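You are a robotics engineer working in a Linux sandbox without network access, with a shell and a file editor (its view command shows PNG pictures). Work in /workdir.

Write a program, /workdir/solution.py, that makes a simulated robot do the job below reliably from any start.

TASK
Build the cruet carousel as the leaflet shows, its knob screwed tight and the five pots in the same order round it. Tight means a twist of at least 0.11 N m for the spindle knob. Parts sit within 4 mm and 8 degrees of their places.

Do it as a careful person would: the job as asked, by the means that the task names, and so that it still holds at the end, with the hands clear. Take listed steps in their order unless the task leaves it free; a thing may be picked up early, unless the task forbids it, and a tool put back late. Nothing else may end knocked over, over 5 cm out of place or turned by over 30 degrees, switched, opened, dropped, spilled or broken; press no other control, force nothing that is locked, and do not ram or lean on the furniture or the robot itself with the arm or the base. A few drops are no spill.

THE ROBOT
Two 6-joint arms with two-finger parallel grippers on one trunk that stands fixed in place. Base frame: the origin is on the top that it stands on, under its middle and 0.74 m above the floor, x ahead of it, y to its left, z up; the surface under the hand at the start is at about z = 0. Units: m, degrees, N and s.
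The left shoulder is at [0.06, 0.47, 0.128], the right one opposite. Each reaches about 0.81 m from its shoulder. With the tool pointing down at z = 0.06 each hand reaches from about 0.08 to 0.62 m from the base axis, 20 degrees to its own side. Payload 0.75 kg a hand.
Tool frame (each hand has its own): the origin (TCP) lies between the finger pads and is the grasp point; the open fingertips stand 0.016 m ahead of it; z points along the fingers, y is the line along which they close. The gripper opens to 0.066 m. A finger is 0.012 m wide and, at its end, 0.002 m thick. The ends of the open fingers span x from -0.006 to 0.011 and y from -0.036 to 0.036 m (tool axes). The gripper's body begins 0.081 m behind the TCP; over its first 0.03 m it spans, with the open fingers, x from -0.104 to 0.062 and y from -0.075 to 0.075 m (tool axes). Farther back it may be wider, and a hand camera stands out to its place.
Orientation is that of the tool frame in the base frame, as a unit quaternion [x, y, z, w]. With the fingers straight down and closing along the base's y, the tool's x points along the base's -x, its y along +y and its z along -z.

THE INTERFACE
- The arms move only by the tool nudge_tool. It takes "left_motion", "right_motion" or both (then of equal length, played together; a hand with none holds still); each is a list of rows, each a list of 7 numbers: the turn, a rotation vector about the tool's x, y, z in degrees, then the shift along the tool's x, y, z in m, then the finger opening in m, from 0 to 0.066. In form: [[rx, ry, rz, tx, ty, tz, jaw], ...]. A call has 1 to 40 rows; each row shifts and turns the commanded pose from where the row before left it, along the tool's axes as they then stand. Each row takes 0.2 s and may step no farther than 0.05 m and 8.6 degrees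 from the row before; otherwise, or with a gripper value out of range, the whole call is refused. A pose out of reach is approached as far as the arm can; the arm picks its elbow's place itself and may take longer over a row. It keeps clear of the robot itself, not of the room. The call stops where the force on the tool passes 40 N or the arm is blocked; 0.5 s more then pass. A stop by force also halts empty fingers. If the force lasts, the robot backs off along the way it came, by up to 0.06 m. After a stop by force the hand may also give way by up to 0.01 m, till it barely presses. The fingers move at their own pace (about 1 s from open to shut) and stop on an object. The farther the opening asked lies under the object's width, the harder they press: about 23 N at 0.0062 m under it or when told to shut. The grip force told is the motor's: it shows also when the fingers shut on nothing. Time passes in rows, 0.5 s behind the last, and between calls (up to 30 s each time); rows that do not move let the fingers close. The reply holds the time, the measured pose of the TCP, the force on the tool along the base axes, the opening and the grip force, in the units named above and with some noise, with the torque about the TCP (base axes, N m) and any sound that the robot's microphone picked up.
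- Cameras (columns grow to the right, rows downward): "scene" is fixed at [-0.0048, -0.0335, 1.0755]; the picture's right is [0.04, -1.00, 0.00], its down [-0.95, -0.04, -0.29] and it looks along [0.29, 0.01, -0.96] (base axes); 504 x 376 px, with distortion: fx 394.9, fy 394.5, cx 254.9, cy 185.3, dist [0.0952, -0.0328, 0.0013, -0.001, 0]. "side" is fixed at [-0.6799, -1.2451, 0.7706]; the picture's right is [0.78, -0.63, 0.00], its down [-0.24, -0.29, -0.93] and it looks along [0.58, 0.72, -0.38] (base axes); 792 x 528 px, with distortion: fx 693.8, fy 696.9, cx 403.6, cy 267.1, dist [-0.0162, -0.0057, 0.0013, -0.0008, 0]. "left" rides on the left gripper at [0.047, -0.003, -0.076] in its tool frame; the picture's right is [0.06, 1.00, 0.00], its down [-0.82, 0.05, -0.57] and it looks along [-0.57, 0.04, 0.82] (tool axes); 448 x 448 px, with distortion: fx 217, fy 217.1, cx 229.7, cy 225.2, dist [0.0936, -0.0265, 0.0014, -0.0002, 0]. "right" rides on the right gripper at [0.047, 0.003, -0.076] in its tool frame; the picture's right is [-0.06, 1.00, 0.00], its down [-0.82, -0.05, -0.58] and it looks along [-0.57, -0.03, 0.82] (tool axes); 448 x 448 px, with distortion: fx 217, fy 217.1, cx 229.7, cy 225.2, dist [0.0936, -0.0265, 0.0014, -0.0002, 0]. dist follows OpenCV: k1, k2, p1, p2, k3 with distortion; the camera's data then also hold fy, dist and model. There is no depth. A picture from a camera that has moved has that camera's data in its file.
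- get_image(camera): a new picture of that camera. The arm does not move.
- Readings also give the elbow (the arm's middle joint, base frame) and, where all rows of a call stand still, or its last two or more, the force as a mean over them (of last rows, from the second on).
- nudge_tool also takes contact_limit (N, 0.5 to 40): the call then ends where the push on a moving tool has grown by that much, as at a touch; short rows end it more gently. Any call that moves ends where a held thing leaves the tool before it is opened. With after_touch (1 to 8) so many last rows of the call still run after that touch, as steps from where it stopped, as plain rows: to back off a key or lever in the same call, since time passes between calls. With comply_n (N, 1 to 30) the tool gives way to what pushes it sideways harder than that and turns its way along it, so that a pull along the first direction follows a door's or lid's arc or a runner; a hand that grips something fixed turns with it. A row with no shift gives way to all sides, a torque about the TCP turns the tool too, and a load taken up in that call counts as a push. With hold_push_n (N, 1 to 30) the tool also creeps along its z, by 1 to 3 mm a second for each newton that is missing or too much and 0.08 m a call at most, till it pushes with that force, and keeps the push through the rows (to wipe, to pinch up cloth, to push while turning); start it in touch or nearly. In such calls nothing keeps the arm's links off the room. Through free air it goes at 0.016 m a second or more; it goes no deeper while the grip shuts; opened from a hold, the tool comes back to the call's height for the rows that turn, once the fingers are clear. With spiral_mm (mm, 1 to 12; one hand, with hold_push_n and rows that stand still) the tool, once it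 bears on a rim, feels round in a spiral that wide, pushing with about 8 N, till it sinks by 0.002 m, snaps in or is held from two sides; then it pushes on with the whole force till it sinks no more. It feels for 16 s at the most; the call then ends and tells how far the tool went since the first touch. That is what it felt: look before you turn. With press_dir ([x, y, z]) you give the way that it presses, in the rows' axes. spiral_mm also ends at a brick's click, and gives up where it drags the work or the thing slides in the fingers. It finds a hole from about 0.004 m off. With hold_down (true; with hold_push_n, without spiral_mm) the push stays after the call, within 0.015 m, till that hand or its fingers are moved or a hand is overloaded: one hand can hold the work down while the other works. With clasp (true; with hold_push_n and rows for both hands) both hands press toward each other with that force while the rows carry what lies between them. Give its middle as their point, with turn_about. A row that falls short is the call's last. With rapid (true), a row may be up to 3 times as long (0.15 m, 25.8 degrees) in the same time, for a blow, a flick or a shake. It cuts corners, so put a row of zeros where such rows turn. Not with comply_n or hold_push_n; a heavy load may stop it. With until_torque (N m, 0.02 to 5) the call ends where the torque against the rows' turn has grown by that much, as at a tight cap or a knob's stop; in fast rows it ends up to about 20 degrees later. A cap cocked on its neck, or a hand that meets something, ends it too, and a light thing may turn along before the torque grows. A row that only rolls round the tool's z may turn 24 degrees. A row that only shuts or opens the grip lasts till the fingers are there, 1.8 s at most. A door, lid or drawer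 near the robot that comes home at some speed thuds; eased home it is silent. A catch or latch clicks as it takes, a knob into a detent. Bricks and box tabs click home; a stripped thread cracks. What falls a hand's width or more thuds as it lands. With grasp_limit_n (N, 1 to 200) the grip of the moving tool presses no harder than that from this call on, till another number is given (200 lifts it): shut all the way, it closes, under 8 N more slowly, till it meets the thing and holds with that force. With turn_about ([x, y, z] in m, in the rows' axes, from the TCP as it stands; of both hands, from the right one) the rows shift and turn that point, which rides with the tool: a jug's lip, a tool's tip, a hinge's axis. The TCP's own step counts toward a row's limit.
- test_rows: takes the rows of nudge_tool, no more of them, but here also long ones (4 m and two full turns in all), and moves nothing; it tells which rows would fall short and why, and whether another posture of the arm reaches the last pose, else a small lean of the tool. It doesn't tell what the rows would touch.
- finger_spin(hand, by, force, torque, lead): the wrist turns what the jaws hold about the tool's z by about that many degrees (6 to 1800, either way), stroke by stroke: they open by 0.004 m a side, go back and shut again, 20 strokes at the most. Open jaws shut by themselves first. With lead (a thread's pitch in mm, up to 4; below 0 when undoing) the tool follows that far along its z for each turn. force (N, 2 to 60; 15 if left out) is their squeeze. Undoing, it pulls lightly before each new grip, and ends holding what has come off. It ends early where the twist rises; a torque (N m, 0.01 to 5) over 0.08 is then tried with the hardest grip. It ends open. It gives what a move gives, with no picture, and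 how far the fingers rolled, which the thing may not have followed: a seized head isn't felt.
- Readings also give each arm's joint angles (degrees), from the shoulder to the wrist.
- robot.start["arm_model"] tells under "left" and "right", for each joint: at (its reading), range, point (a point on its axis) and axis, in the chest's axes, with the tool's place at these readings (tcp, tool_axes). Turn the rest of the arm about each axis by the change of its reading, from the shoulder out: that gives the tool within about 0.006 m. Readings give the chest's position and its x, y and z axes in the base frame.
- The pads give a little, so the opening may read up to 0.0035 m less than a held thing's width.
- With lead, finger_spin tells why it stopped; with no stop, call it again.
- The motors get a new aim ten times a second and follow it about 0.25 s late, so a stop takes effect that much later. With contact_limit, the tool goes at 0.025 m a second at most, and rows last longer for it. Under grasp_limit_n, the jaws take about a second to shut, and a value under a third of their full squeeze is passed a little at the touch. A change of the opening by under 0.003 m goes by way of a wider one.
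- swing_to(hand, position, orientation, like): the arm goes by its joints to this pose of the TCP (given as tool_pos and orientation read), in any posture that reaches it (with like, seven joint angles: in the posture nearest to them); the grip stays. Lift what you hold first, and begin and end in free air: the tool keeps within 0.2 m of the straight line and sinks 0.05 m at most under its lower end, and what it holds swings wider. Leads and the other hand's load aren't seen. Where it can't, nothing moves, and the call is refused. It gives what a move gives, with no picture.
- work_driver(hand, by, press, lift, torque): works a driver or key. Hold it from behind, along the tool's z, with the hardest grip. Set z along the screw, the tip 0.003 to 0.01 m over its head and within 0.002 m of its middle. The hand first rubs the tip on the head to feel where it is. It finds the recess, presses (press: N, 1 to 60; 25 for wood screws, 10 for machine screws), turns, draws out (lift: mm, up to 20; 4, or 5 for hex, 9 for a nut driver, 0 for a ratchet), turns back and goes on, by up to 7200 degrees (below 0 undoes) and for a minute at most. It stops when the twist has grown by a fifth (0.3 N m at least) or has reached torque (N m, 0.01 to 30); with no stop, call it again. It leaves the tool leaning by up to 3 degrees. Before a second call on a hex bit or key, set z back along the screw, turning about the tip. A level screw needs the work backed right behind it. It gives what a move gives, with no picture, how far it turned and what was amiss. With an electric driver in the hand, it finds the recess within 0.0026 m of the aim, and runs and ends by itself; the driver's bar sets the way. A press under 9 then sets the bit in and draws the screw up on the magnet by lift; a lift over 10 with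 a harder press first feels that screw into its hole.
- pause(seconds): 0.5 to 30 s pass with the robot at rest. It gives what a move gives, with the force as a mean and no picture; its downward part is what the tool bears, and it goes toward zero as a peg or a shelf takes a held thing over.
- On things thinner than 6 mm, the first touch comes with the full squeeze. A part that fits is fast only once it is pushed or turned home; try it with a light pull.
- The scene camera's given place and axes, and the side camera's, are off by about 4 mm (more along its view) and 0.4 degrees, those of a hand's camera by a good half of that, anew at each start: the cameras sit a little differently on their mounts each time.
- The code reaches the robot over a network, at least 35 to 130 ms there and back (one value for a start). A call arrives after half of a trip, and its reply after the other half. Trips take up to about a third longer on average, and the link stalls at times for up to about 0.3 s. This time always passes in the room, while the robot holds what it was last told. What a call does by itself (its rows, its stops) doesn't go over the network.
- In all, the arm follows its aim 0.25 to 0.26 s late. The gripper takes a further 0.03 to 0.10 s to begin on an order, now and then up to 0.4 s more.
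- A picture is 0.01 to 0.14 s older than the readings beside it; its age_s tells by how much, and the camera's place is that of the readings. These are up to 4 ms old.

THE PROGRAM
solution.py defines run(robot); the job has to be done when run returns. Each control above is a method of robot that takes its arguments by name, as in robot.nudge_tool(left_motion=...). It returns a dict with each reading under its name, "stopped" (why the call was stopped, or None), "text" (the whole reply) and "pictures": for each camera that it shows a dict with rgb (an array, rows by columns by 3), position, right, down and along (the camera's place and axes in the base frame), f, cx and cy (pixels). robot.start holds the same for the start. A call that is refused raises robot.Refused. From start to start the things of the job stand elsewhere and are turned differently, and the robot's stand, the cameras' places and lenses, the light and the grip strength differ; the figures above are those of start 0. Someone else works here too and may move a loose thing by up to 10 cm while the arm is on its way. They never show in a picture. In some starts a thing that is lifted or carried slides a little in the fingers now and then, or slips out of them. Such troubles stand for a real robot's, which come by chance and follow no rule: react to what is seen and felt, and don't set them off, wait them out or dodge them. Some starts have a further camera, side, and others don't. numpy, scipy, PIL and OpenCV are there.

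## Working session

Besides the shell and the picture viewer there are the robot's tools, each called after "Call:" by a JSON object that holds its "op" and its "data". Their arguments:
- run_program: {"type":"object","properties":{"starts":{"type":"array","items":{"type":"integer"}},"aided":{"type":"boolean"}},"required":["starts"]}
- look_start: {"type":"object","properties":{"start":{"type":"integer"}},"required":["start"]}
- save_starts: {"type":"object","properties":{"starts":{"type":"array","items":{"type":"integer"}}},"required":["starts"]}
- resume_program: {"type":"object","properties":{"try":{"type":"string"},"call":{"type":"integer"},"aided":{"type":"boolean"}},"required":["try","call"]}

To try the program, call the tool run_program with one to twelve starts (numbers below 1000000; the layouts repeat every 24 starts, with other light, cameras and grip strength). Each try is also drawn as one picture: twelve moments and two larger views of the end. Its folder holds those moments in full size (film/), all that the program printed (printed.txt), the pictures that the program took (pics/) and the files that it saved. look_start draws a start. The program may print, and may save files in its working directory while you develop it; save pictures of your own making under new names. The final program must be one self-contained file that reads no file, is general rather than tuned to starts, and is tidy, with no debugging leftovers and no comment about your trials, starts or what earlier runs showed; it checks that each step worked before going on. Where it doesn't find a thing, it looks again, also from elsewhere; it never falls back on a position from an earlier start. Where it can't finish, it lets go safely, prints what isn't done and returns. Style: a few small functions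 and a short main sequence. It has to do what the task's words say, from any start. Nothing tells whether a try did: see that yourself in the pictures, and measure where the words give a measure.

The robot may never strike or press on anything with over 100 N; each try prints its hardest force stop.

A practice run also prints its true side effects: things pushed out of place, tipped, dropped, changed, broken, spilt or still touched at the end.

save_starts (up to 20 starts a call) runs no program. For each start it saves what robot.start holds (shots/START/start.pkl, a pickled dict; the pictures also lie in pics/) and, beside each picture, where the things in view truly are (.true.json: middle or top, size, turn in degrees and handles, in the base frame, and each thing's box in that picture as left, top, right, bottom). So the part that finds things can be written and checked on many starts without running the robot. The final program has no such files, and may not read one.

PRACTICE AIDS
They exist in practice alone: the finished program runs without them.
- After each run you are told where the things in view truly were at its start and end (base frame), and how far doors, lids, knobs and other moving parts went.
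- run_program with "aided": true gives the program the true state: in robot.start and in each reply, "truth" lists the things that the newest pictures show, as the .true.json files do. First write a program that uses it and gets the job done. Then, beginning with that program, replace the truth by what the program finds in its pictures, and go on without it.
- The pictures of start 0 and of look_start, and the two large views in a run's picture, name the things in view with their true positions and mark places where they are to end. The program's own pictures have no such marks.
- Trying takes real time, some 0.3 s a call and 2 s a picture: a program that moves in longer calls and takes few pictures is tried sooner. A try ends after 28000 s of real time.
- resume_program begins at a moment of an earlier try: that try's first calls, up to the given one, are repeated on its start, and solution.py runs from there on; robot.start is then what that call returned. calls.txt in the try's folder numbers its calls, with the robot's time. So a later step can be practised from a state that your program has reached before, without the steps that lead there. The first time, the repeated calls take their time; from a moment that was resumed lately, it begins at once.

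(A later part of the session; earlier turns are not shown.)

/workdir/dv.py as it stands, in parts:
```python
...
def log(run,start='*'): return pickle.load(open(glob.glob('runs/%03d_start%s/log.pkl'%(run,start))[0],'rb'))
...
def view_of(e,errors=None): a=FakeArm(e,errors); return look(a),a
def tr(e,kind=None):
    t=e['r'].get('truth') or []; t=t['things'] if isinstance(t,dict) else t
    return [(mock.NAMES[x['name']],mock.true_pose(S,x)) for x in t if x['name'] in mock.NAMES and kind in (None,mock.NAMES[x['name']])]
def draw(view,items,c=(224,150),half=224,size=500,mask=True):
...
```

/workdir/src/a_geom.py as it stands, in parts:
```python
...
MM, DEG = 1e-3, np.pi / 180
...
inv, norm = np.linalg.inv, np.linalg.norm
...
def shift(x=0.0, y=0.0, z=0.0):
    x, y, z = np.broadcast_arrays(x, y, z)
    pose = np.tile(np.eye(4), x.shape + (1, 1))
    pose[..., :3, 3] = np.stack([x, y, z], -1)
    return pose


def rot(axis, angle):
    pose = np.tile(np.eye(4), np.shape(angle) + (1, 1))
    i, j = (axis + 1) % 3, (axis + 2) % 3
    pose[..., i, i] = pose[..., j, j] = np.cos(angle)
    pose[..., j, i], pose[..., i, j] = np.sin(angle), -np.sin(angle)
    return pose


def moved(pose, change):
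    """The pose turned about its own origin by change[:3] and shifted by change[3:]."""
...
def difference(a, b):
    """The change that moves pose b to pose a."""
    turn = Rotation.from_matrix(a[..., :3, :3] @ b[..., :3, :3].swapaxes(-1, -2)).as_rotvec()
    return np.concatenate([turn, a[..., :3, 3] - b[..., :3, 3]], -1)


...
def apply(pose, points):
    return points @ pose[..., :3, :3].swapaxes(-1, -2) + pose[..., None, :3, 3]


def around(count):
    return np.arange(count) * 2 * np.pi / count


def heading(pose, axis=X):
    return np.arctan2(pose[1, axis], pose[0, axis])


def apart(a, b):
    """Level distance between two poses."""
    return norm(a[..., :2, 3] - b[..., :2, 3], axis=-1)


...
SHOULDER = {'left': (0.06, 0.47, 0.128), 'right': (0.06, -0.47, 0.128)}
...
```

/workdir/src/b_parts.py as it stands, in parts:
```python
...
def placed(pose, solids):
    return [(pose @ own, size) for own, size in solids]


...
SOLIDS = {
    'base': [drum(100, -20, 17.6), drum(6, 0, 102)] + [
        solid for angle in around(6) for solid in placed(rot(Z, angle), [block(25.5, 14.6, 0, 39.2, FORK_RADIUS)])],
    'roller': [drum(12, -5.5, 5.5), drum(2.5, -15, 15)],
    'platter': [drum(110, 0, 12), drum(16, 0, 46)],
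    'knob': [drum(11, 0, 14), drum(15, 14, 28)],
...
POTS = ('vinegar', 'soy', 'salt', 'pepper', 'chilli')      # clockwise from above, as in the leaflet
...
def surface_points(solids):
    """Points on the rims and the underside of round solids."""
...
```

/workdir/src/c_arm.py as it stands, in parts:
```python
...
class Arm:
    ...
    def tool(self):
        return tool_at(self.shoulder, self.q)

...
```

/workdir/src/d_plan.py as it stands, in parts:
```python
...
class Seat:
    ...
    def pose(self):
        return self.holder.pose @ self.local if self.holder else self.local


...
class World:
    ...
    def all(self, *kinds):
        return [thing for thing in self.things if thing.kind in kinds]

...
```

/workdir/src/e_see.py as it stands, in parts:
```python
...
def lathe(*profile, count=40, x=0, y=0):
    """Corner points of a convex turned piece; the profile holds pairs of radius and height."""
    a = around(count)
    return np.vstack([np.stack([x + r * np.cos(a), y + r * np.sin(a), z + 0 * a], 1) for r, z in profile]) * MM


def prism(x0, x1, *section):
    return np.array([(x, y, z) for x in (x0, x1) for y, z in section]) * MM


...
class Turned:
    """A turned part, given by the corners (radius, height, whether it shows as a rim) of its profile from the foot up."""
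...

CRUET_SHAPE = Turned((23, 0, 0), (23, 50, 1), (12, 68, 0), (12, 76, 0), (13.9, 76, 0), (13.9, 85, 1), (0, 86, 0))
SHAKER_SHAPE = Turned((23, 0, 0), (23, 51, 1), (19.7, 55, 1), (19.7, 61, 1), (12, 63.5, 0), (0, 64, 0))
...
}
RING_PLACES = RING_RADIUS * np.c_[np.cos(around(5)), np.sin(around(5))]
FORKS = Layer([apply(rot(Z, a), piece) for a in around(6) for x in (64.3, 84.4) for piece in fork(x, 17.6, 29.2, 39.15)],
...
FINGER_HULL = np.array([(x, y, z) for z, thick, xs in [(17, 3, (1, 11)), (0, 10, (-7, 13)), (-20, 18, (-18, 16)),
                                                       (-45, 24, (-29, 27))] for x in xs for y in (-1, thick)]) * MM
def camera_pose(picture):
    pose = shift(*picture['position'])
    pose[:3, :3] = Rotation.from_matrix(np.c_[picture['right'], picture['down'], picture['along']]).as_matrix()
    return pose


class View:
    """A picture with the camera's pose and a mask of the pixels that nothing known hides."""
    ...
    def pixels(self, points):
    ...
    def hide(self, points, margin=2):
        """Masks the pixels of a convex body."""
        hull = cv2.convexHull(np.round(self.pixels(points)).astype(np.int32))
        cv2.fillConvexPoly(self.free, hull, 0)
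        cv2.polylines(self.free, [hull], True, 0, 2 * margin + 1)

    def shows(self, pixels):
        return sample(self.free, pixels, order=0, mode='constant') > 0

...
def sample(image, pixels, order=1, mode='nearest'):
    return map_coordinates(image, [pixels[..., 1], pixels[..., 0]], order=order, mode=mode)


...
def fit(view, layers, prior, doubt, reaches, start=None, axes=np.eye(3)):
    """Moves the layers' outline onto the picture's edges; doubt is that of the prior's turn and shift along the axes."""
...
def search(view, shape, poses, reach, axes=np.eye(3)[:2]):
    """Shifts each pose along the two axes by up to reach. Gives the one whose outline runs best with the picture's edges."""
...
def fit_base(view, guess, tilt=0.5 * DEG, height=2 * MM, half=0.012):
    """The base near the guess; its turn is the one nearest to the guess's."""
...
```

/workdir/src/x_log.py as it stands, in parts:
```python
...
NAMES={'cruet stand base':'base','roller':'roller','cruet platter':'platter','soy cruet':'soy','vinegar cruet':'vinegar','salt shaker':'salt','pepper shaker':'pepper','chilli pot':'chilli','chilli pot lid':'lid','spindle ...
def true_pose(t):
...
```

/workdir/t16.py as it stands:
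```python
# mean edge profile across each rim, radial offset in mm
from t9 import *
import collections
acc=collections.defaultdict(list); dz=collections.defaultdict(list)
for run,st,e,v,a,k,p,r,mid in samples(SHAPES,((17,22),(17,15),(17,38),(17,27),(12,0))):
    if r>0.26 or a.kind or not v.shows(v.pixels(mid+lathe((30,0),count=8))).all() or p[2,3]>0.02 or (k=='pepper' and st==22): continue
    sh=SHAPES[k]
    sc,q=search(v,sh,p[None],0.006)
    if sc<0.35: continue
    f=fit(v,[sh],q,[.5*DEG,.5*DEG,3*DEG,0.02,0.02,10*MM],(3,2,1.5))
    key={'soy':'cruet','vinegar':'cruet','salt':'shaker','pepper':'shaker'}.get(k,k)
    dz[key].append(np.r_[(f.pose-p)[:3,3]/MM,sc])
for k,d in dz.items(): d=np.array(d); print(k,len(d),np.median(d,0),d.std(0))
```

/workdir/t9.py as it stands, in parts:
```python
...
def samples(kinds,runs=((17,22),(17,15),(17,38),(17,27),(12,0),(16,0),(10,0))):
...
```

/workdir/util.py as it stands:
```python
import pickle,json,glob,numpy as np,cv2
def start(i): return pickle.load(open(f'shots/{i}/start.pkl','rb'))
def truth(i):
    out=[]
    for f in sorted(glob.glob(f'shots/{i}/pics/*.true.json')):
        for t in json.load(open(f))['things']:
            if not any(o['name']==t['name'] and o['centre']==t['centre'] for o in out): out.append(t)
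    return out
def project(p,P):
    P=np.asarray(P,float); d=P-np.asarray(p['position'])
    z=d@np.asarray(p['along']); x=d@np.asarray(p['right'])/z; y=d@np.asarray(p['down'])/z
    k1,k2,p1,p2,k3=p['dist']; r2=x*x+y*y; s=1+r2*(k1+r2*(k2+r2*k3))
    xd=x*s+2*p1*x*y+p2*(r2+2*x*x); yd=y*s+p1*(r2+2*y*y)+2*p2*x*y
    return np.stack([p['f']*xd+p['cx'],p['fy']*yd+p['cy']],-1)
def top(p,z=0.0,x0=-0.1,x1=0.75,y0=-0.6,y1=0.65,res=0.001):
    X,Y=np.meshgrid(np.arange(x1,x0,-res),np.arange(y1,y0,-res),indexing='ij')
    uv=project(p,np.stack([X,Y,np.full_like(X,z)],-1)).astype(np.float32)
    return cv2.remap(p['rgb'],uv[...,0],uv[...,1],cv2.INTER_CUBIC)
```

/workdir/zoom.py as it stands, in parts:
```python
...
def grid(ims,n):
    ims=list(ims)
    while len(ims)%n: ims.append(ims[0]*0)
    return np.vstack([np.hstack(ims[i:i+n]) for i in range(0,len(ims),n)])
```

View /workdir/v/c.png

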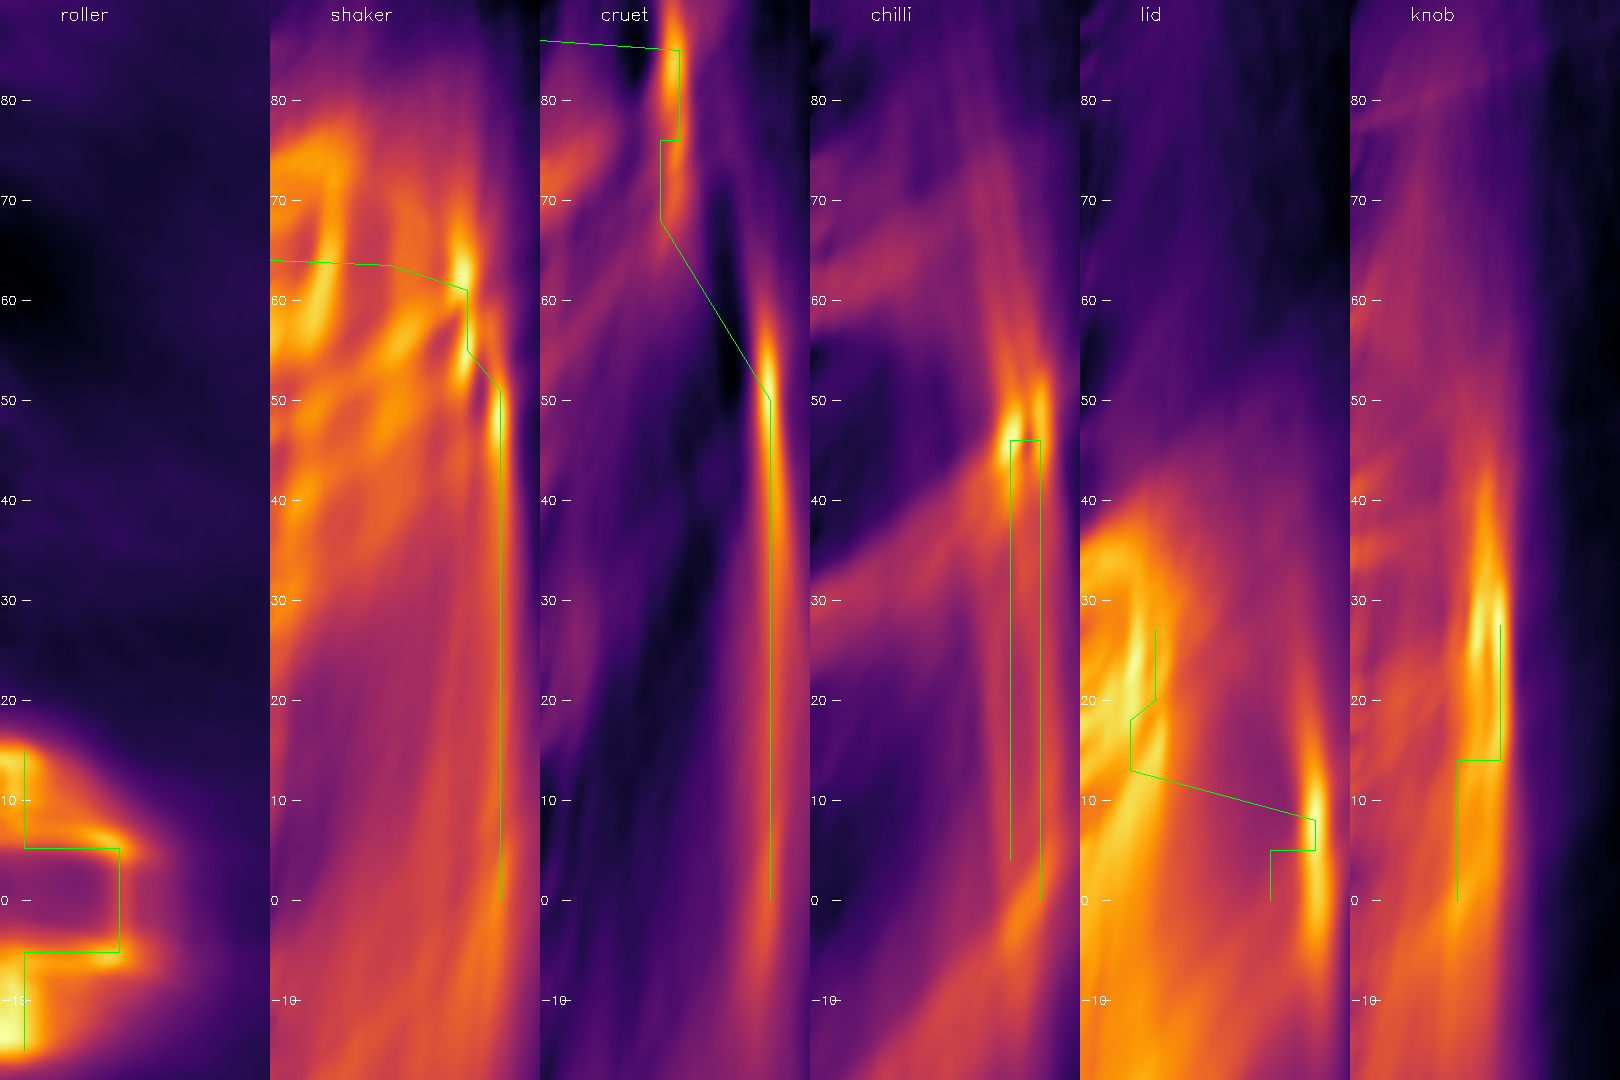

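```bash
cd /workdir && python - <<'E'
s=open('src/e_see.py').read()
a,b=s.index("CRUET_SHAPE = "),s.index("RING_PLACES =")
s=s[:a]+'''CRUET_SHAPE = Turned((23, 0, 0), (22.9, 51, 1), (12, 68, 0), (12, 76, 0), (13.5, 76, 0), (13.4, 84, 1), (10, 86, 0))
SHAKER_SHAPE = Turned((23, 0, 0), (22.9, 49.5, 1), (19.6, 55, 1), (19.3, 61.5, 1), (12, 63.5, 0), (0, 64, 0))
SHAPES = {
    'vinegar': CRUET_SHAPE, 'soy': CRUET_SHAPE, 'salt': SHAKER_SHAPE, 'pepper': SHAKER_SHAPE,
    'chilli': Turned((23, 0, 0), (23, 46, 1), (20, 46, 1), (20, 4, 0)),
    'lid': Turned((19, 0, 0), (19, 5, 0), (23.5, 5, 1), (23.4, 8, 1), (5, 13, 0), (5, 18, 0), (7.3, 20, 0), (7.3, 26, 1)),
    'knob': Turned((10.7, 0, 1), (10.7, 14, 0), (14.8, 15, 1), (14.8, 26, 1), (12.6, 28, 1)),
    'roller': Turned((2.4, -15, 1), (2.4, -5.4, 0), (11.7, -5.4, 1), (11.7, 5.4, 1), (2.4, 5.4, 0), (2.4, 15, 1)),
}
'''+s[b:]
open('src/e_see.py','w').write(s)
E
python t16.py; cat > t18.py <<'E'
from t9 import *
ims=[]
for run in (12,16):
  for e in log(run,0):
    if e['name']!='get_image' or e['kw']['camera']=='scene' or 'arms' not in e: continue
    v,a=view_of(e)
    if not a.kind or a.kind=='platter': continue
    k=a.kind; p=a.tool@a.in_hand; T=a.tool; t=time.time()
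    poses=moved(p,np.c_[np.outer(np.arange(-20,21,5)*DEG,T[:3,Y]),np.zeros((9,3))])
    sc,q=search(v,SHAPES[k],poses,0.010,T[:3,[X,Z]].T)
    f=fit(v,[SHAPES[k]],q,[2*DEG,8*DEG,2*DEG,5*MM,1*MM,5*MM],(4,3,2,1.5),axes=T[:3,:3])
    sc2,_=search(v,SHAPES[k],f.pose[None],0)
    d=difference(inv(T)@f.pose,a.in_hand); tp=min(tr(e,k),key=lambda x:apart(x[1],p))[1] if tr(e,k) else p
    print(run,e['n'],k,'%.2f %.2f %.2f'%(sc,sc2,f.support),f.count,d[:3]/DEG,d[3:]/MM,'true',T[:3,:3].T@(tp-p)[:3,3]/MM,'%.2f'%(time.time()-t))
    ims.append(draw(v,[([SHAPES[k]],f.pose,(255,0,255))],(229,270),170 if k in POTS else 90,400))
cv2.imwrite('v/c.png',grid(ims,5))
E
python t18.py
```

```text
roller 40 [ 0.18 -0.28 -2.36  0.48] [1.76 1.68 4.15 0.05]
cruet 13 [ 0.32 -0.15 -1.63  0.72] [0.81 1.45 1.59 0.08]
shaker 12 [-0.18  0.11 -1.4   0.77] [0.82 0.62 0.91 0.08]
chilli 9 [-0.28 -1.12 -0.29  0.89] [0.9  2.5  2.3  0.05]
lid 6 [ 0.26 -0.18 -0.41  0.85] [1.13 2.32 0.8  0.02]
knob 7 [ 0.54 -0.21 -0.93  0.85] [0.63 1.66 1.13 0.06]
12 35 roller 0.49 0.48 0.57 108 [ 0.03  4.89 -0.24] [-2.28 -0.65  1.4 ] true [-3.08 -0.07  0.39] 0.16
12 50 roller 0.58 0.60 0.70 92 [-0.13  9.29 -1.85] [-2.05 -0.42  7.2 ] true [1.81 1.66 1.7 ] 0.14
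12 66 roller 0.57 0.56 0.78 89 [ 0.21 10.71  2.11] [-3.1   0.13 10.49] true [ 1.52 -1.58  1.93] 0.16
12 83 roller 0.30 0.28 0.62 55 [ -0.28 -14.99  -0.21] [ 2.22 -0.72  2.63] true [ 2.13 -1.03  6.29] 0.17
12 97 roller 0.58 0.47 0.69 96 [0.09 9.42 1.28] [-0.48  0.59  5.19] true [ 0.48 -0.12 -0.26] 0.16
12 113 roller 0.48 0.58 0.74 93 [0.06 9.13 0.76] [-2.71 -0.89  2.87] true [-0.95 -1.91 -0.31] 0.22
12 131 roller 0.51 0.44 0.55 124 [-0.44 -4.17  1.11] [ 1.6   0.58 -0.87] true [-0.24 -2.51  1.13] 0.27
12 170 knob 0.69 0.68 0.56 116 [-0.03 -8.01 -0.  ] [-9.09 -0.14  6.47] true [-0.37 -0.43 -1.54] 0.25
12 175 knob 0.70 0.73 0.79 136 [ 0.06  0.96 -0.  ] [-1.2   0.53  2.37] true [-3.05  1.1   2.87] 0.25
12 177 knob 0.77 0.80 0.75 136 [-0.52  1.11  0.01] [0.45 0.45 2.  ] true [-1.5   1.17  2.76] 0.21
12 179 knob 0.68 0.64 0.68 139 [ 1.46 -0.26  0.  ] [0.93 0.33 6.33] true [-0.12  1.22  7.32] 0.21
12 181 knob 0.72 0.73 0.68 239 [-0.61 -1.37  0.  ] [-1.1   0.33  0.19] true [-1.54  1.41  0.62] 0.22
16 170 knob 0.67 0.68 0.87 126 [ 0.44  1.85 -0.01] [ 0.16  0.12 -0.8 ] true [-1.15 -0.38 -0.13] 0.14
16 233 vinegar 0.52 0.55 0.69 131 [ 0.52 -2.61 -0.19] [-2.96 -0.18  4.83] true [-1.9   1.59  0.98] 0.13
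16 235 vinegar 0.52 0.49 0.52 129 [ 0.22 -0.54 -0.08] [-1.67  0.5   3.44] true [-2.2   1.67  0.91] 0.14
16 254 soy 0.80 0.82 1.00 76 [-0.75  0.19 -0.27] [0.61 0.71 6.5 ] true [ 2.23 -0.71  6.74] 0.27
16 271 pepper 0.66 0.65 0.68 128 [-0.28  1.09  0.01] [-0.88 -0.09  2.37] true [-1.09 -0.52  1.54] 0.19
16 289 salt 0.62 0.65 0.78 121 [-1.84 -3.77 -0.04] [-4.38  0.75  1.69] true [ 0.82 -0.47  0.25] 0.25
16 307 chilli 0.86 0.92 0.91 135 [ -0.53 -11.95  -0.27] [-8.6  -0.12 -3.45] true [-0.97 -1.34 -1.92] 0.21
16 323 lid 0.79 0.80 0.75 157 [ 0.44  1.99 -0.01] [ 2.06  0.6  -0.03] true [ 1.48 -1.49  1.04] 0.25
```

View /workdir/v/c.png

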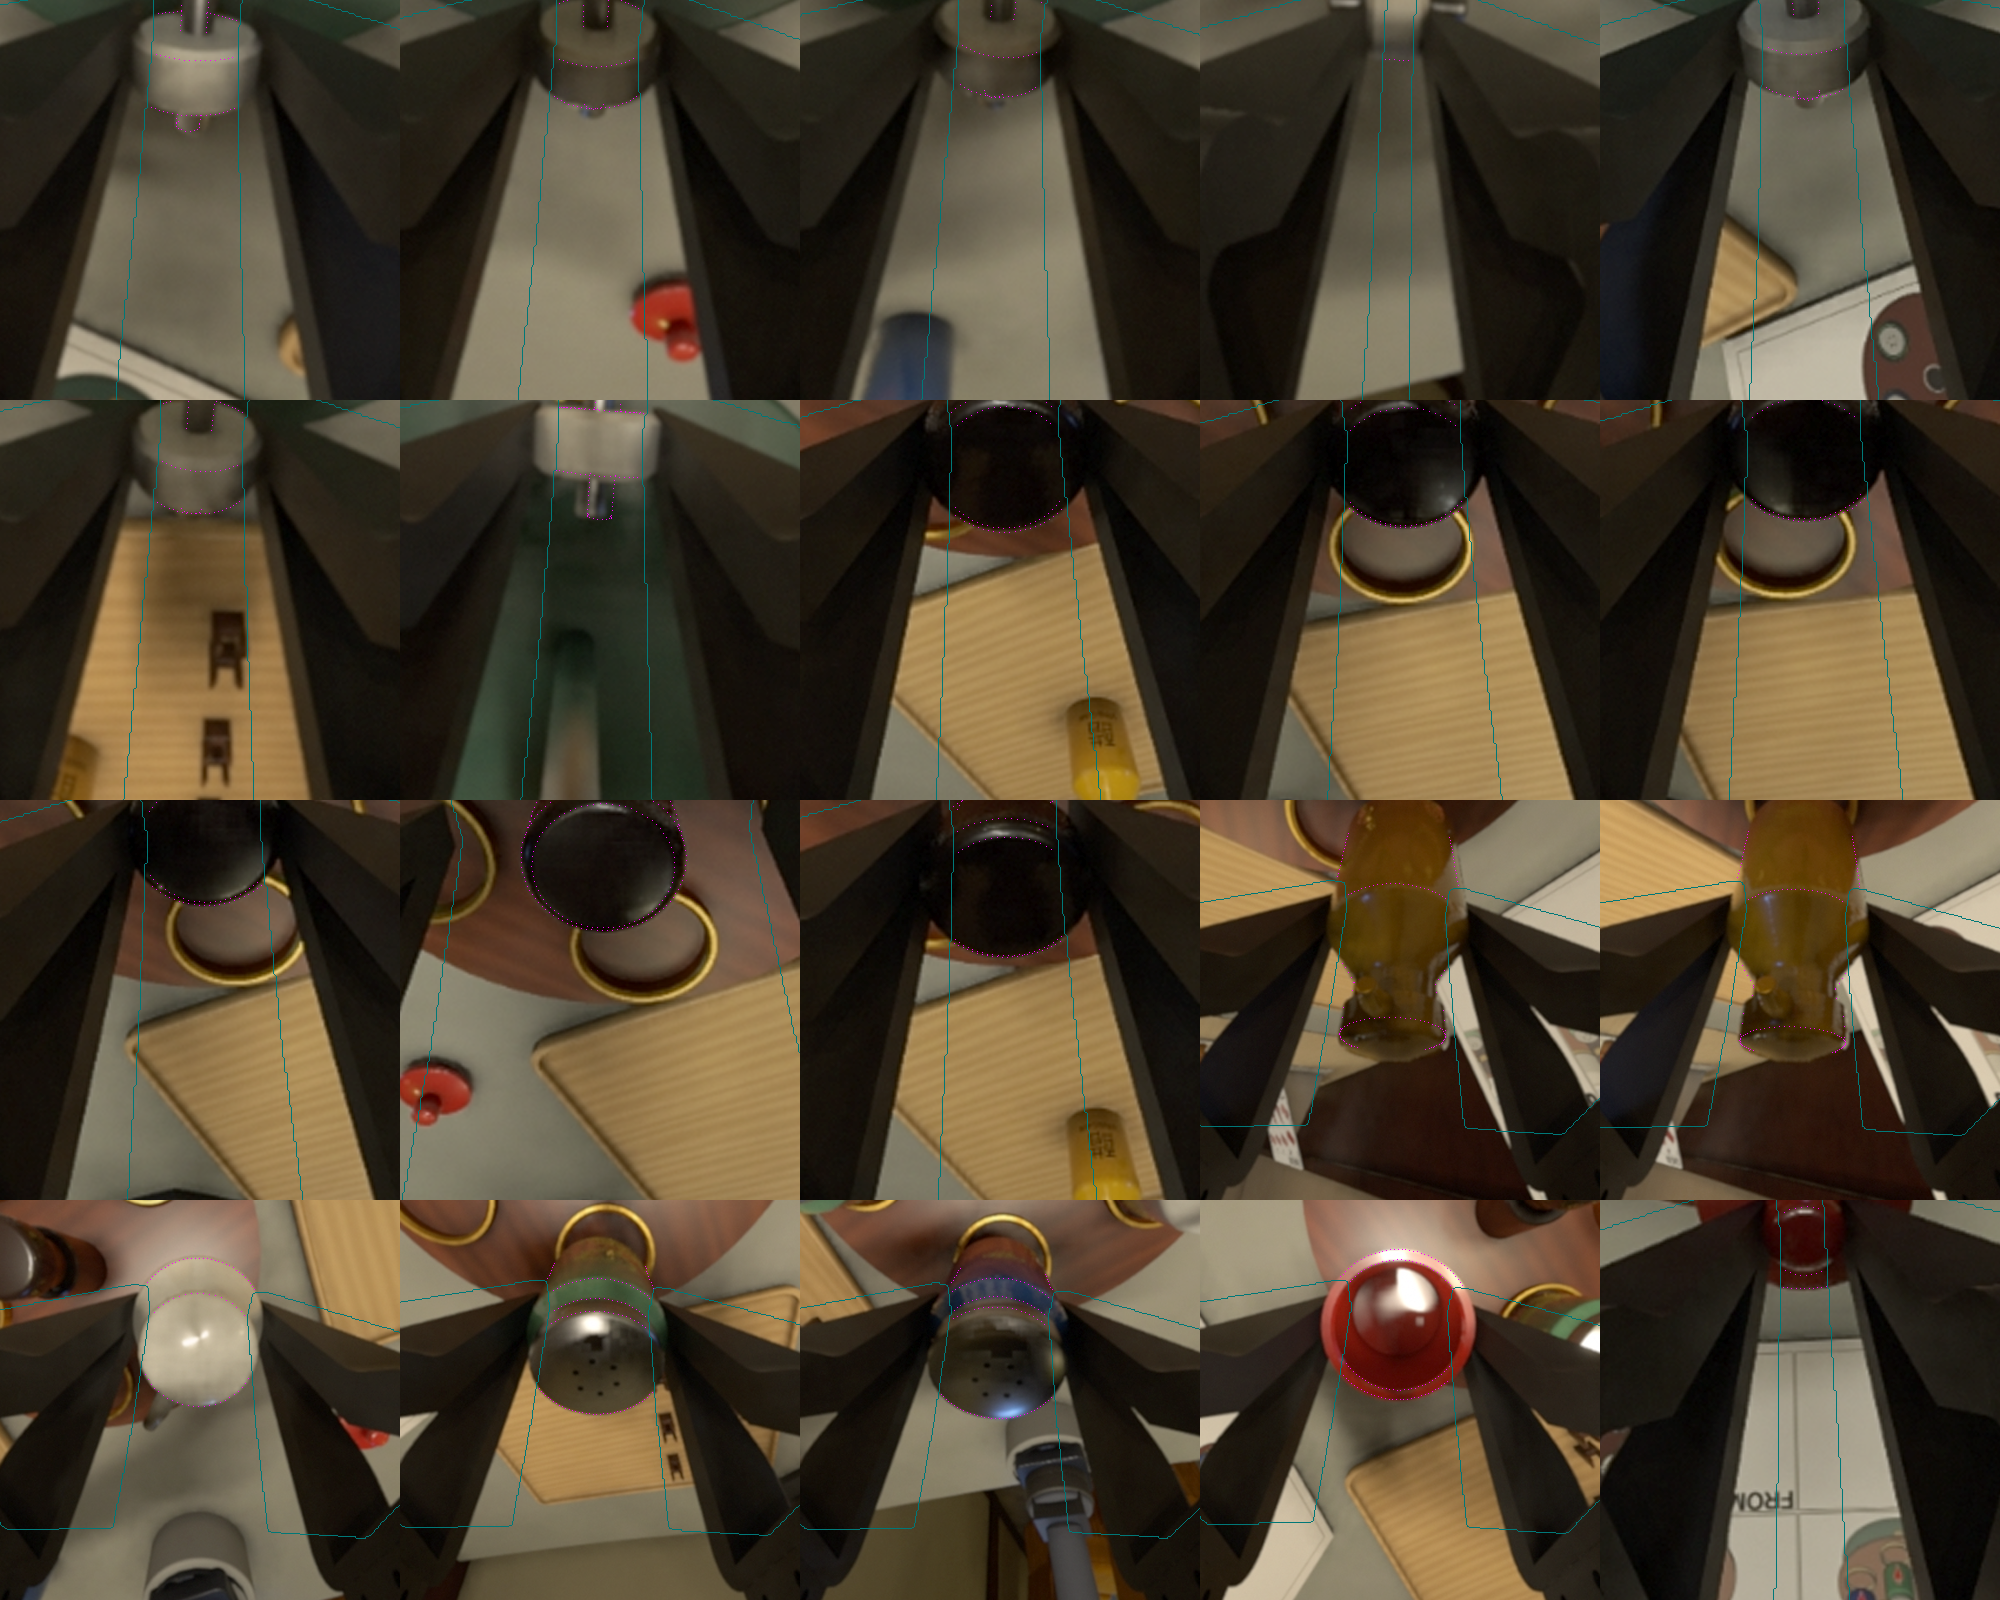

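```bash
cd /workdir && cat > t18.py <<'E'
from t9 import *
ims=[]
for run in (10,11,12,16):
  for e in log(run,0):
    if e['name']!='get_image' or e['kw']['camera']=='scene' or 'arms' not in e: continue
    v,a=view_of(e)
    if not a.kind or a.kind=='platter' or not tr(e,a.kind): continue
    k=a.kind; p=a.tool@a.in_hand; T=a.tool; t=time.time()
    hk='base' if k=='roller' else 'platter'
    v.hide(apply(p,surface_points(SOLIDS[k])),5)
    for kk,pp,ft in e['things']:
        if ft and kk in POTS+('knob',): v.hide(apply(pp,surface_points(SOLIDS[kk])),3)
    hp=[x[1] for x in e['things'] if x[0]==hk][0]
    h=(fit_base if k=='roller' else fit_platter)(v,hp,0.5*DEG,3*MM)
    off=(h.pose-tr(e,hk)[0][1])[:3,3] if tr(e,hk) and h.support>0.5 else np.zeros(3)
    v=View(v.picture,v.pose)
    for side in (1,-1): v.hide(apply(T,(FINGER_HULL+(0,a.width/2+4*MM,0))*(1,side,1)),0)
    sc,q=search(v,SHAPES[k],p[None],0.010,T[:3,[X,Z]].T)
    f=fit(v,[SHAPES[k]],p,[1.5*DEG,1.5*DEG,1.5*DEG,3*MM,1*MM,4*MM],(4,3,2,1.5),q,axes=T[:3,:3])
    sc2,_=search(v,SHAPES[k],f.pose[None],0)
    d=difference(inv(T)@f.pose,a.in_hand); tp=min(tr(e,k),key=lambda x:apart(x[1],p))[1]
    tt=T[:3,:3].T@((tp-p)[:3,3]+off)
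    print(run,e['n'],k,'%.2f %.2f %.2f'%(sc,sc2,f.support),'h %.2f %d'%(h.support,h.count),(d[:3]/DEG).round(1),'true',(tt/MM).round(1),'err',((d[3:]-tt)/MM).round(1))
    if run>11: ims.append(draw(v,[([SHAPES[k]],f.pose,(255,0,255))],v.pixels(placed(f.pose,SOLIDS[k])[0][0][:3,3]) if k not in POTS else (229,240),130 if k in POTS else 50,300,False))
cv2.imwrite('v/c.png',grid(ims,7))
E
python t18.py
```

```text
10 34 roller 0.42 0.43 0.57 h 0.91 452 [ 0.   2.6 -0.3] true [-2.5  0.6  0.4] err [-1.5 -0.6  6.3]
10 48 roller 0.62 0.61 0.64 h 0.87 490 [0.  0.3 0.9] true [1.2 1.3 1.1] err [-0.7 -1.4  2.1]
10 67 roller 0.44 0.43 0.58 h 0.77 476 [-0.   0.9  0.1] true [1.9 0.3 2.2] err [-1.7 -0.9  2.3]
11 35 roller 0.37 0.33 0.48 h 0.91 455 [-0.1  1.3  0.5] true [-2.2  0.3  0.8] err [-0.1 -0.9  1.8]
11 50 roller 0.56 0.56 0.62 h 0.86 494 [-0.   0.5  0.2] true [1.9 0.5 1.1] err [-0.6 -0.7  1.6]
11 67 roller 0.43 0.42 0.56 h 0.75 470 [-0.   1.4  1.4] true [1.6 0.6 1.2] err [-1.5 -1.   3.1]
12 35 roller 0.49 0.39 0.47 h 0.90 455 [-0.1 -0.5  0.5] true [-2.5  1.5  1.1] err [ 1.5 -1.3 -1.1]
12 50 roller 0.58 0.56 0.61 h 0.90 498 [-0.  -0.1 -0. ] true [1.4 1.8 2.1] err [-1.1 -2.   1.2]
12 66 roller 0.40 0.40 0.57 h 0.75 487 [0.  1.  1.7] true [1.4 0.  1.8] err [-1.2 -0.5  2.4]
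12 83 roller 0.40 0.40 0.52 h 1.00 9 [-0.4 -0.   0. ] true [1.5 1.3 6.1] err [ 1.2 -2.2 -4.7]
12 97 roller 0.60 0.58 0.65 h 0.74 486 [-0.   0.4 -1. ] true [ 1.7 -0.5  0.7] err [ 0.5  0.5 -0.4]
12 113 roller 0.43 0.47 0.59 h 0.64 484 [-0.   2.7  1.7] true [-0.6 -0.9 -0. ] err [-0.4 -0.1  0.2]
12 131 roller 0.45 0.39 0.64 h 0.64 295 [-0.2 -1.2  0.5] true [-0.3 -3.   1.1] err [ 0.7  2.2 -0.4]
12 170 knob 0.56 0.58 0.69 h 0.97 564 [0.5 2.3 0. ] true [-0.7  0.2 -1. ] err [ 1.1 -0.4 -0.1]
12 175 knob 0.50 0.55 0.63 h 0.95 604 [-0.3  0.9  0. ] true [-3.4  0.4  3. ] err [ 2.   0.2 -0.1]
12 177 knob 0.53 0.58 0.63 h 0.95 602 [-0.4  1.   0. ] true [-1.7  0.3  2.8] err [ 2.2  0.2 -0.8]
12 179 knob 0.48 0.50 0.64 h 0.97 593 [-0.6  1.8  0. ] true [-0.1  0.3  7.3] err [ 1.   0.3 -0. ]
12 181 knob 0.72 0.74 0.66 h 0.96 659 [-0.8 -1.2 -0. ] true [-1.7  0.3  0.6] err [ 0.7  0.1 -0.5]
16 170 knob 0.59 0.62 0.72 h 0.98 552 [ 0.   1.9 -0. ] true [-1.1  0.3  0.1] err [ 1.2 -0.2 -0.8]
16 233 vinegar 0.52 0.48 0.53 h 0.78 381 [ 0.3 -0.7 -0.1] true [-0.5  1.4  1.2] err [-1.6 -1.3  2.3]
16 235 vinegar 0.52 0.50 0.56 h 0.86 376 [ 0.2 -0.4 -0.1] true [-1.2  2.1  1. ] err [-0.4 -1.5  2.5]
16 254 soy 0.83 0.86 0.92 h 0.93 166 [-0.7 -0.1 -0.2] true [ 2.9 -1.1  6.2] err [-2.4  1.7 -0. ]
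16 271 pepper 0.62 0.63 0.65 h 0.95 507 [-0.5  1.6 -0. ] true [-0.6  1.   2.1] err [ 0.4 -0.8 -0.1]
16 289 salt 0.55 0.69 0.76 h 1.00 174 [ 0.1 -0.8 -0. ] true [0.4 0.8 0.9] err [-1.3 -1.8 -0. ]
16 307 chilli 0.80 0.84 0.70 h 1.00 69 [-0.2 -0.  -0.1] true [-1.   0.8 -2.4] err [ 0.6 -1.3  1.1]
16 323 lid 0.68 0.73 0.74 h 0.18 307 [0.4 0.9 0. ] true [ 1.5 -1.5  1. ] err [ 0.3  2.1 -0.6]
```

View /workdir/v/c.png

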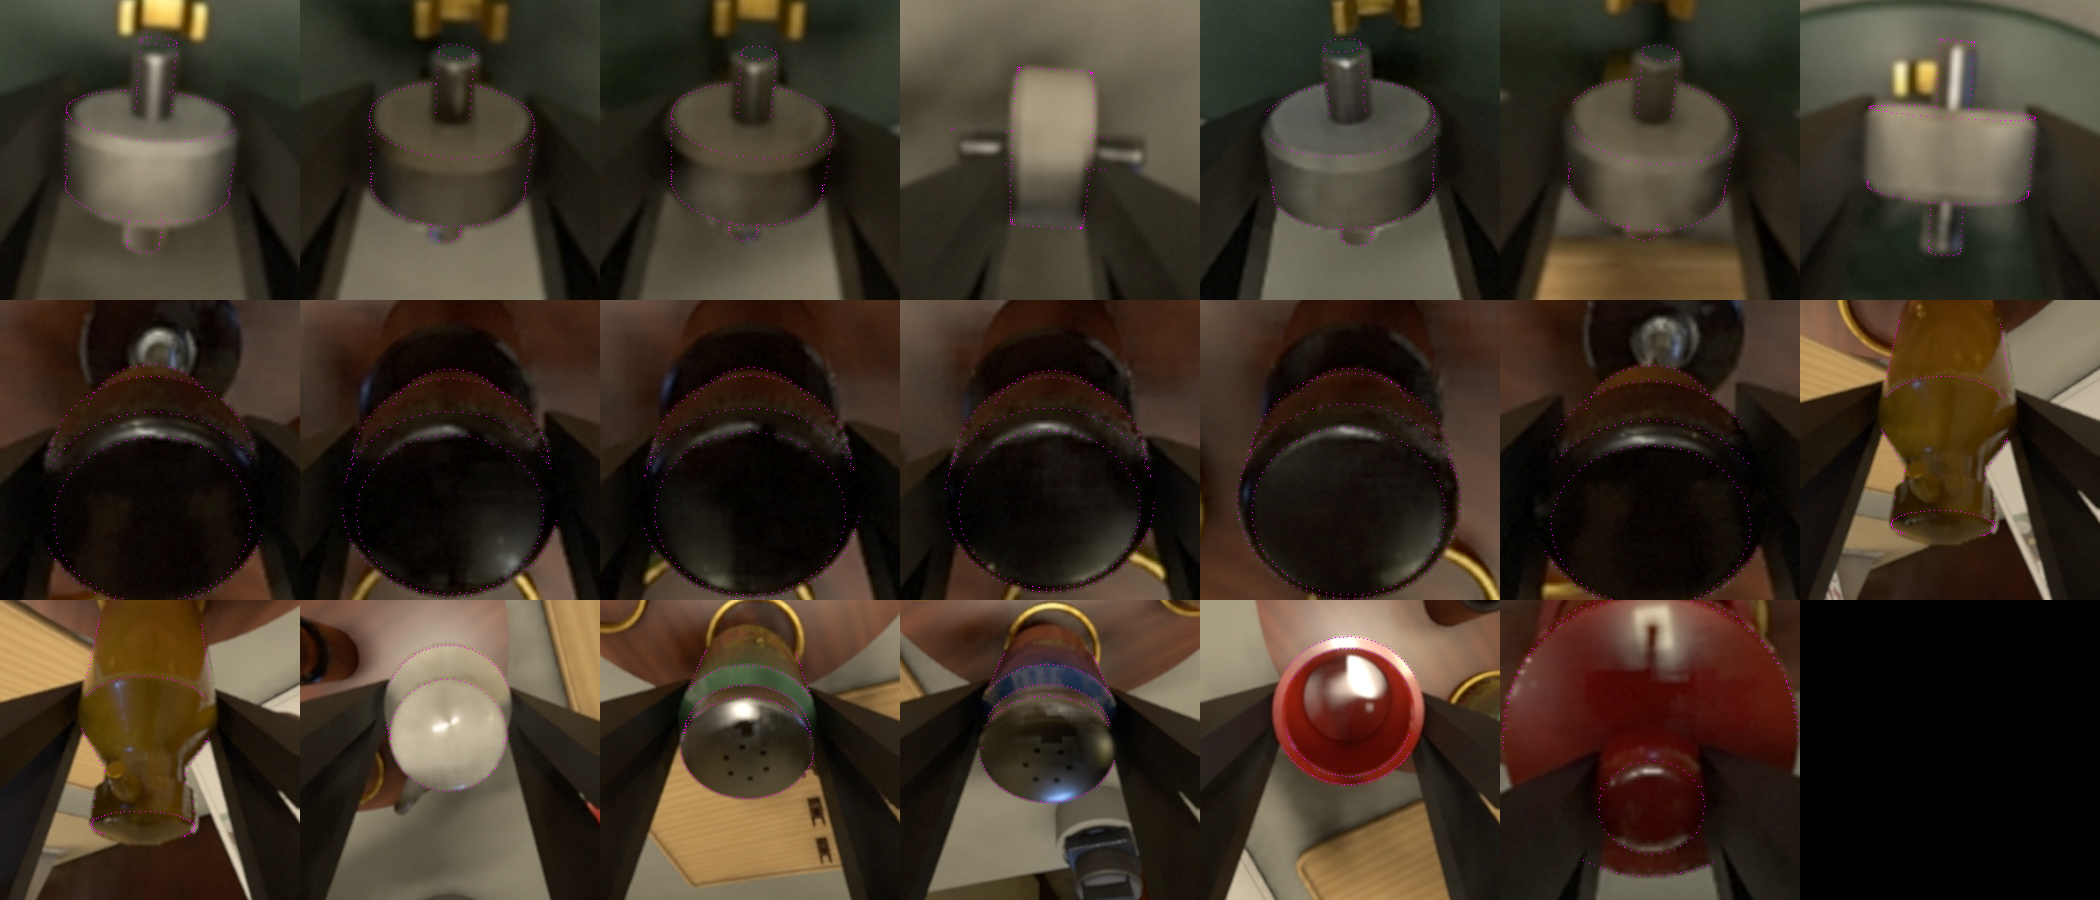

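```bash
cd /workdir && cat > t19.py <<'E'
from t9 import *
H=[];F=[]
for run in (10,11,12):
  for e in log(run,0):
    if e['name']!='get_image' or e['kw']['camera']=='scene' or 'arms' not in e: continue
    v,a=view_of(e)
    if a.kind!='roller' or a.width<0.018: continue
    p=a.tool@a.in_hand; T=a.tool
    v.hide(apply(p,surface_points(SOLIDS['roller'])),5)
    h=fit_base(v,[x[1] for x in e['things'] if x[0]=='base'][0],0.5*DEG,3*MM)
    off=(h.pose-tr(e,'base')[0][1])[:3,3]
    v=View(v.picture,v.pose)
    for side in (1,-1): v.hide(apply(T,(FINGER_HULL+(0,a.width/2+4*MM,0))*(1,side,1)),0)
    H.append((v,p,T,min(tr(e,'roller'),key=lambda x:apart(x[1],p))[1][:3,3]+off))
for run,st,e,v,a,k,p,r,mid in samples(['roller'],((17,22),(17,15),(17,38),(17,27),(12,0))):
    if r<0.26 and not a.kind and v.shows(v.pixels(mid+lathe((30,0),count=8))).all() and p[2,3]<0.02: F.append((v,p))
def sym(*c): return Turned(*[(r,-z,f) for r,z,f in c[::-1]],*c)
for name,sh in dict(old=SHAPES['roller'],both=sym((12,4.7,1),(10.8,6,1),(2.4,6,0),(2.4,15,1)),both2=sym((12,4.5,1),(10.5,6,1),(2.4,6,0),(2.4,14.7,1)),
   face=sym((12,4.7,0),(11,6,1),(2.4,6,0),(2.4,15,1)),mid=sym((12,4.3,0),(11.4,5.6,1),(2.4,6,0),(2.4,14.7,1)),tread=sym((12,4.8,1),(10.8,6,0),(2.4,6,0),(2.4,15,1))).items():
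    E=[];D=[]
    for v,p,T,t in H:
        sc,q=search(v,sh,p[None],0.010,T[:3,[X,Z]].T)
        f=fit(v,[sh],p,[1.5*DEG,1.5*DEG,1.5*DEG,3*MM,1*MM,4*MM],(4,3,2,1.5),q,axes=T[:3,:3])
        E.append(np.r_[T[:3,:3].T@(f.pose[:3,3]-t)/MM,sc])
    for v,p in F:
        sc,q=search(v,sh,shift(*p[:3,3])@rot(Z,around(36)[:18])@rot(Y,np.pi/2),0.006)
        if sc<0.33: continue
        f=fit(v,[sh],q,[.5*DEG,.5*DEG,10*DEG,0.02,0.02,10*MM],(3,2,1.5))
        D.append(np.r_[(f.pose-p)[:3,3]/MM,(heading(f.pose,Z)-heading(p,Z)+np.pi/2)%np.pi/DEG-90,sc])
    print(name,'held',np.mean(E,0),np.std(E,0),'| table',len(D),np.median(D,0),np.percentile(np.abs(D-np.median(D,0)),75,axis=0))
E
python t19.py
```

```text
old held [-0.51 -0.56  1.6   0.48] [0.98 1.02 1.91 0.08] | table 43 [ 0.19 -0.27 -2.57 -0.08  0.46] [1.2  1.47 3.84 4.02 0.05]
both held [-0.26 -0.65  0.75  0.47] [0.83 1.05 2.6  0.07] | table 44 [-0.   -0.02 -2.49 -0.07  0.46] [1.53 1.54 3.74 2.16 0.05]
both2 held [ 0.28 -0.65 -0.1   0.48] [0.9  1.07 2.75 0.08] | table 43 [-0.11 -0.12 -1.4   0.11  0.45] [1.31 1.34 3.23 2.17 0.06]
face held [-0.29 -0.65  0.58  0.53] [0.49 1.06 0.44 0.09] | table 42 [-0.07 -0.25 -4.51 -0.14  0.5 ] [1.58 1.91 3.18 2.47 0.04]
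mid held [-0.04 -0.66  0.49  0.5 ] [0.54 1.04 0.71 0.08] | table 43 [ 0.01 -0.19 -2.4   0.02  0.49] [1.16 1.38 3.48 3.33 0.05]
tread held [ 0.01 -0.45  1.07  0.44] [2.56 1.33 4.69 0.06] | table 42 [-0.09  0.21 -2.86 -0.13  0.42] [1.56 1.5  3.72 4.27 0.05]
```

```bash
cd /workdir && python - <<'E'
s=open('src/e_see.py').read()
s=s.replace("""Turned((2.4, -15, 1), (2.4, -5.4, 0), (11.7, -5.4, 1), (11.7, 5.4, 1), (2.4, 5.4, 0), (2.4, 15, 1)),""","""Turned((2.4, -14.8, 1), (2.4, -6, 0), (11.2, -5.8, 1), (12, -4.5, 0),
                     (12, 4.5, 0), (11.2, 5.8, 1), (2.4, 6, 0), (2.4, 14.8, 1)),""")
open('src/e_see.py','w').write(s)
E
cat > t20.py <<'E'
from t9 import *
from util import start,truth
import collections
acc=collections.defaultdict(list)
ZONE={'vinegar':(17,59),'soy':(17,59),'salt':(21.3,52),'pepper':(21.3,52),'chilli':(21.5,46),'lid':(17,10),'knob':(14,27),'roller':(12,0),'base':(50,17.6),'platter':(40,6)}
def add(v,k,p):
    r,z=ZONE[k]; eye=(inv(p)@v.pose)[:3,3]; a=np.arctan2(eye[1],eye[0])+np.linspace(-50,50,9)*DEG
    u=v.pixels(apply(p,np.stack([r*np.cos(a),r*np.sin(a),z+0*a],1)*MM))
    if v.shows(u).all(): acc[k].append(np.median([sample(v.rgb[...,c],u) for c in range(3)],1))
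def floor(v,things):
    g=np.array([(x,y,0) for x in np.arange(0.05,0.5,0.03) for y in np.arange(-0.3,0.5,0.03)])
    for k,p in things:
        if k in SHAPES or k in('base','platter','leaflet'): v.hide(apply(p,surface_points(SOLIDS[k])) if k!='leaflet' else apply(p,prism(0,200,(-210,0),(210,0),(-210,265),(210,265))),8)
    on=np.zeros(len(g),bool); near=on.copy()
    for k,p in things:
        if 'tray' in k: d=np.abs(apply(inv(p),g))[:,:2]-(0.165,0.14); on|=d.max(1)<-0.03; near|=d.max(1)<0.03
    u=v.pixels(g); ok=v.shows(u)
    for name,m in (('tray',on&ok),('table',~near&ok)):
        if m.sum()>8 and (name=='tray' or sum('tray' in k for k,p in things)): acc[name].append(np.median([sample(v.rgb[...,c],u[m]) for c in range(3)],1))
for run,st,e,v,a,k,p,r,mid in samples(ZONE,((17,22),(17,15),(17,38),(17,27),(12,0))):
    if r>0.45 or a.kind or p[2,3]>0.02: continue
    if k in SHAPES:
        sc,p=search(v,SHAPES[k],p[None],0.006)
        if sc<0.35: continue
    add(v,k,p)
for i in list(range(24))+list(range(100,120)):
    s=start(i); things=[(mock.NAMES[t['name']],mock.true_pose(S,t)) for t in truth(i)]
    for side in SHOULDER:
        pic=s['pictures'][side]; v=View(pic,camera_pose(pic)); v.free[175:]=0
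        for k,p in things:
            if k in SHAPES and norm((p-v.pose)[:3,3])<0.5 and v.shows(v.pixels(p[:3,3][None]))[0]:
                sc,p=search(v,SHAPES[k],p[None],0.04)
                if sc>0.5: add(v,k,p)
        floor(v,things)
im=np.full((700,1400,3),255,np.uint8)
COL=dict(vinegar=(0,200,230),soy=(200,150,200),salt=(255,0,0),pepper=(0,200,0),chilli=(0,0,150),lid=(0,0,255),knob=(0,0,0),roller=(255,0,255),base=(90,90,0),platter=(40,70,120),tray=(80,160,220),table=(128,128,128))
for k,c in acc.items():
    c=np.array(c); l=np.log(c+10); u,w=l[:,0]-l[:,1],l[:,2]-l[:,1]
    print('%-8s'%k,len(c),'r/g',np.percentile(u,[2,10,50,90,98]),'b/g',np.percentile(w,[2,10,50,90,98]),'g',np.percentile(c[:,1],[2,50,98]).round())
E
python t20.py
```

```text
base     60 r/g [-0.3  -0.21 -0.09 -0.    0.49] b/g [-0.49 -0.25 -0.15 -0.07 -0.04] g [ 43.  78. 121.]
roller   158 r/g [-0.02 -0.02  0.04  0.1   0.12] b/g [-0.25 -0.21 -0.15 -0.1  -0.08] g [ 87. 163. 211.]
vinegar  47 r/g [0.24 0.26 0.32 0.37 0.39] b/g [-1.88 -1.75 -1.57 -1.29 -1.  ] g [ 48.  94. 146.]
soy      43 r/g [-0.    0.03  0.07  0.12  0.14] b/g [-0.31 -0.24 -0.19 -0.15 -0.13] g [ 61. 130. 188.]
platter  13 r/g [0.15 0.18 0.34 0.46 0.49] b/g [-0.57 -0.54 -0.19 -0.13 -0.12] g [ 42.  68. 100.]
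salt     42 r/g [-0.38 -0.34 -0.22 -0.06 -0.01] b/g [0.15 0.24 0.37 0.46 0.48] g [25. 48. 66.]
chilli   55 r/g [0.28 0.49 0.81 1.19 1.4 ] b/g [-0.45 -0.36 -0.23 -0.12 -0.05] g [  4.  46. 141.]
lid      27 r/g [0.29 0.39 0.72 1.07 1.14] b/g [-0.39 -0.3  -0.17 -0.09 -0.04] g [ 30.  64. 128.]
knob     23 r/g [0.01 0.02 0.15 0.3  0.32] b/g [-0.44 -0.41 -0.23 -0.08 -0.04] g [13. 28. 64.]
pepper   31 r/g [-0.3  -0.25 -0.14 -0.05  0.05] b/g [-0.45 -0.44 -0.4  -0.37 -0.36] g [ 39.  74. 116.]
table    48 r/g [0.02 0.03 0.1  0.22 0.24] b/g [-0.48 -0.41 -0.33 -0.19 -0.15] g [ 82. 118. 144.]
tray     26 r/g [0.17 0.19 0.23 0.29 0.31] b/g [-0.53 -0.52 -0.42 -0.38 -0.33] g [106. 126. 157.]
```

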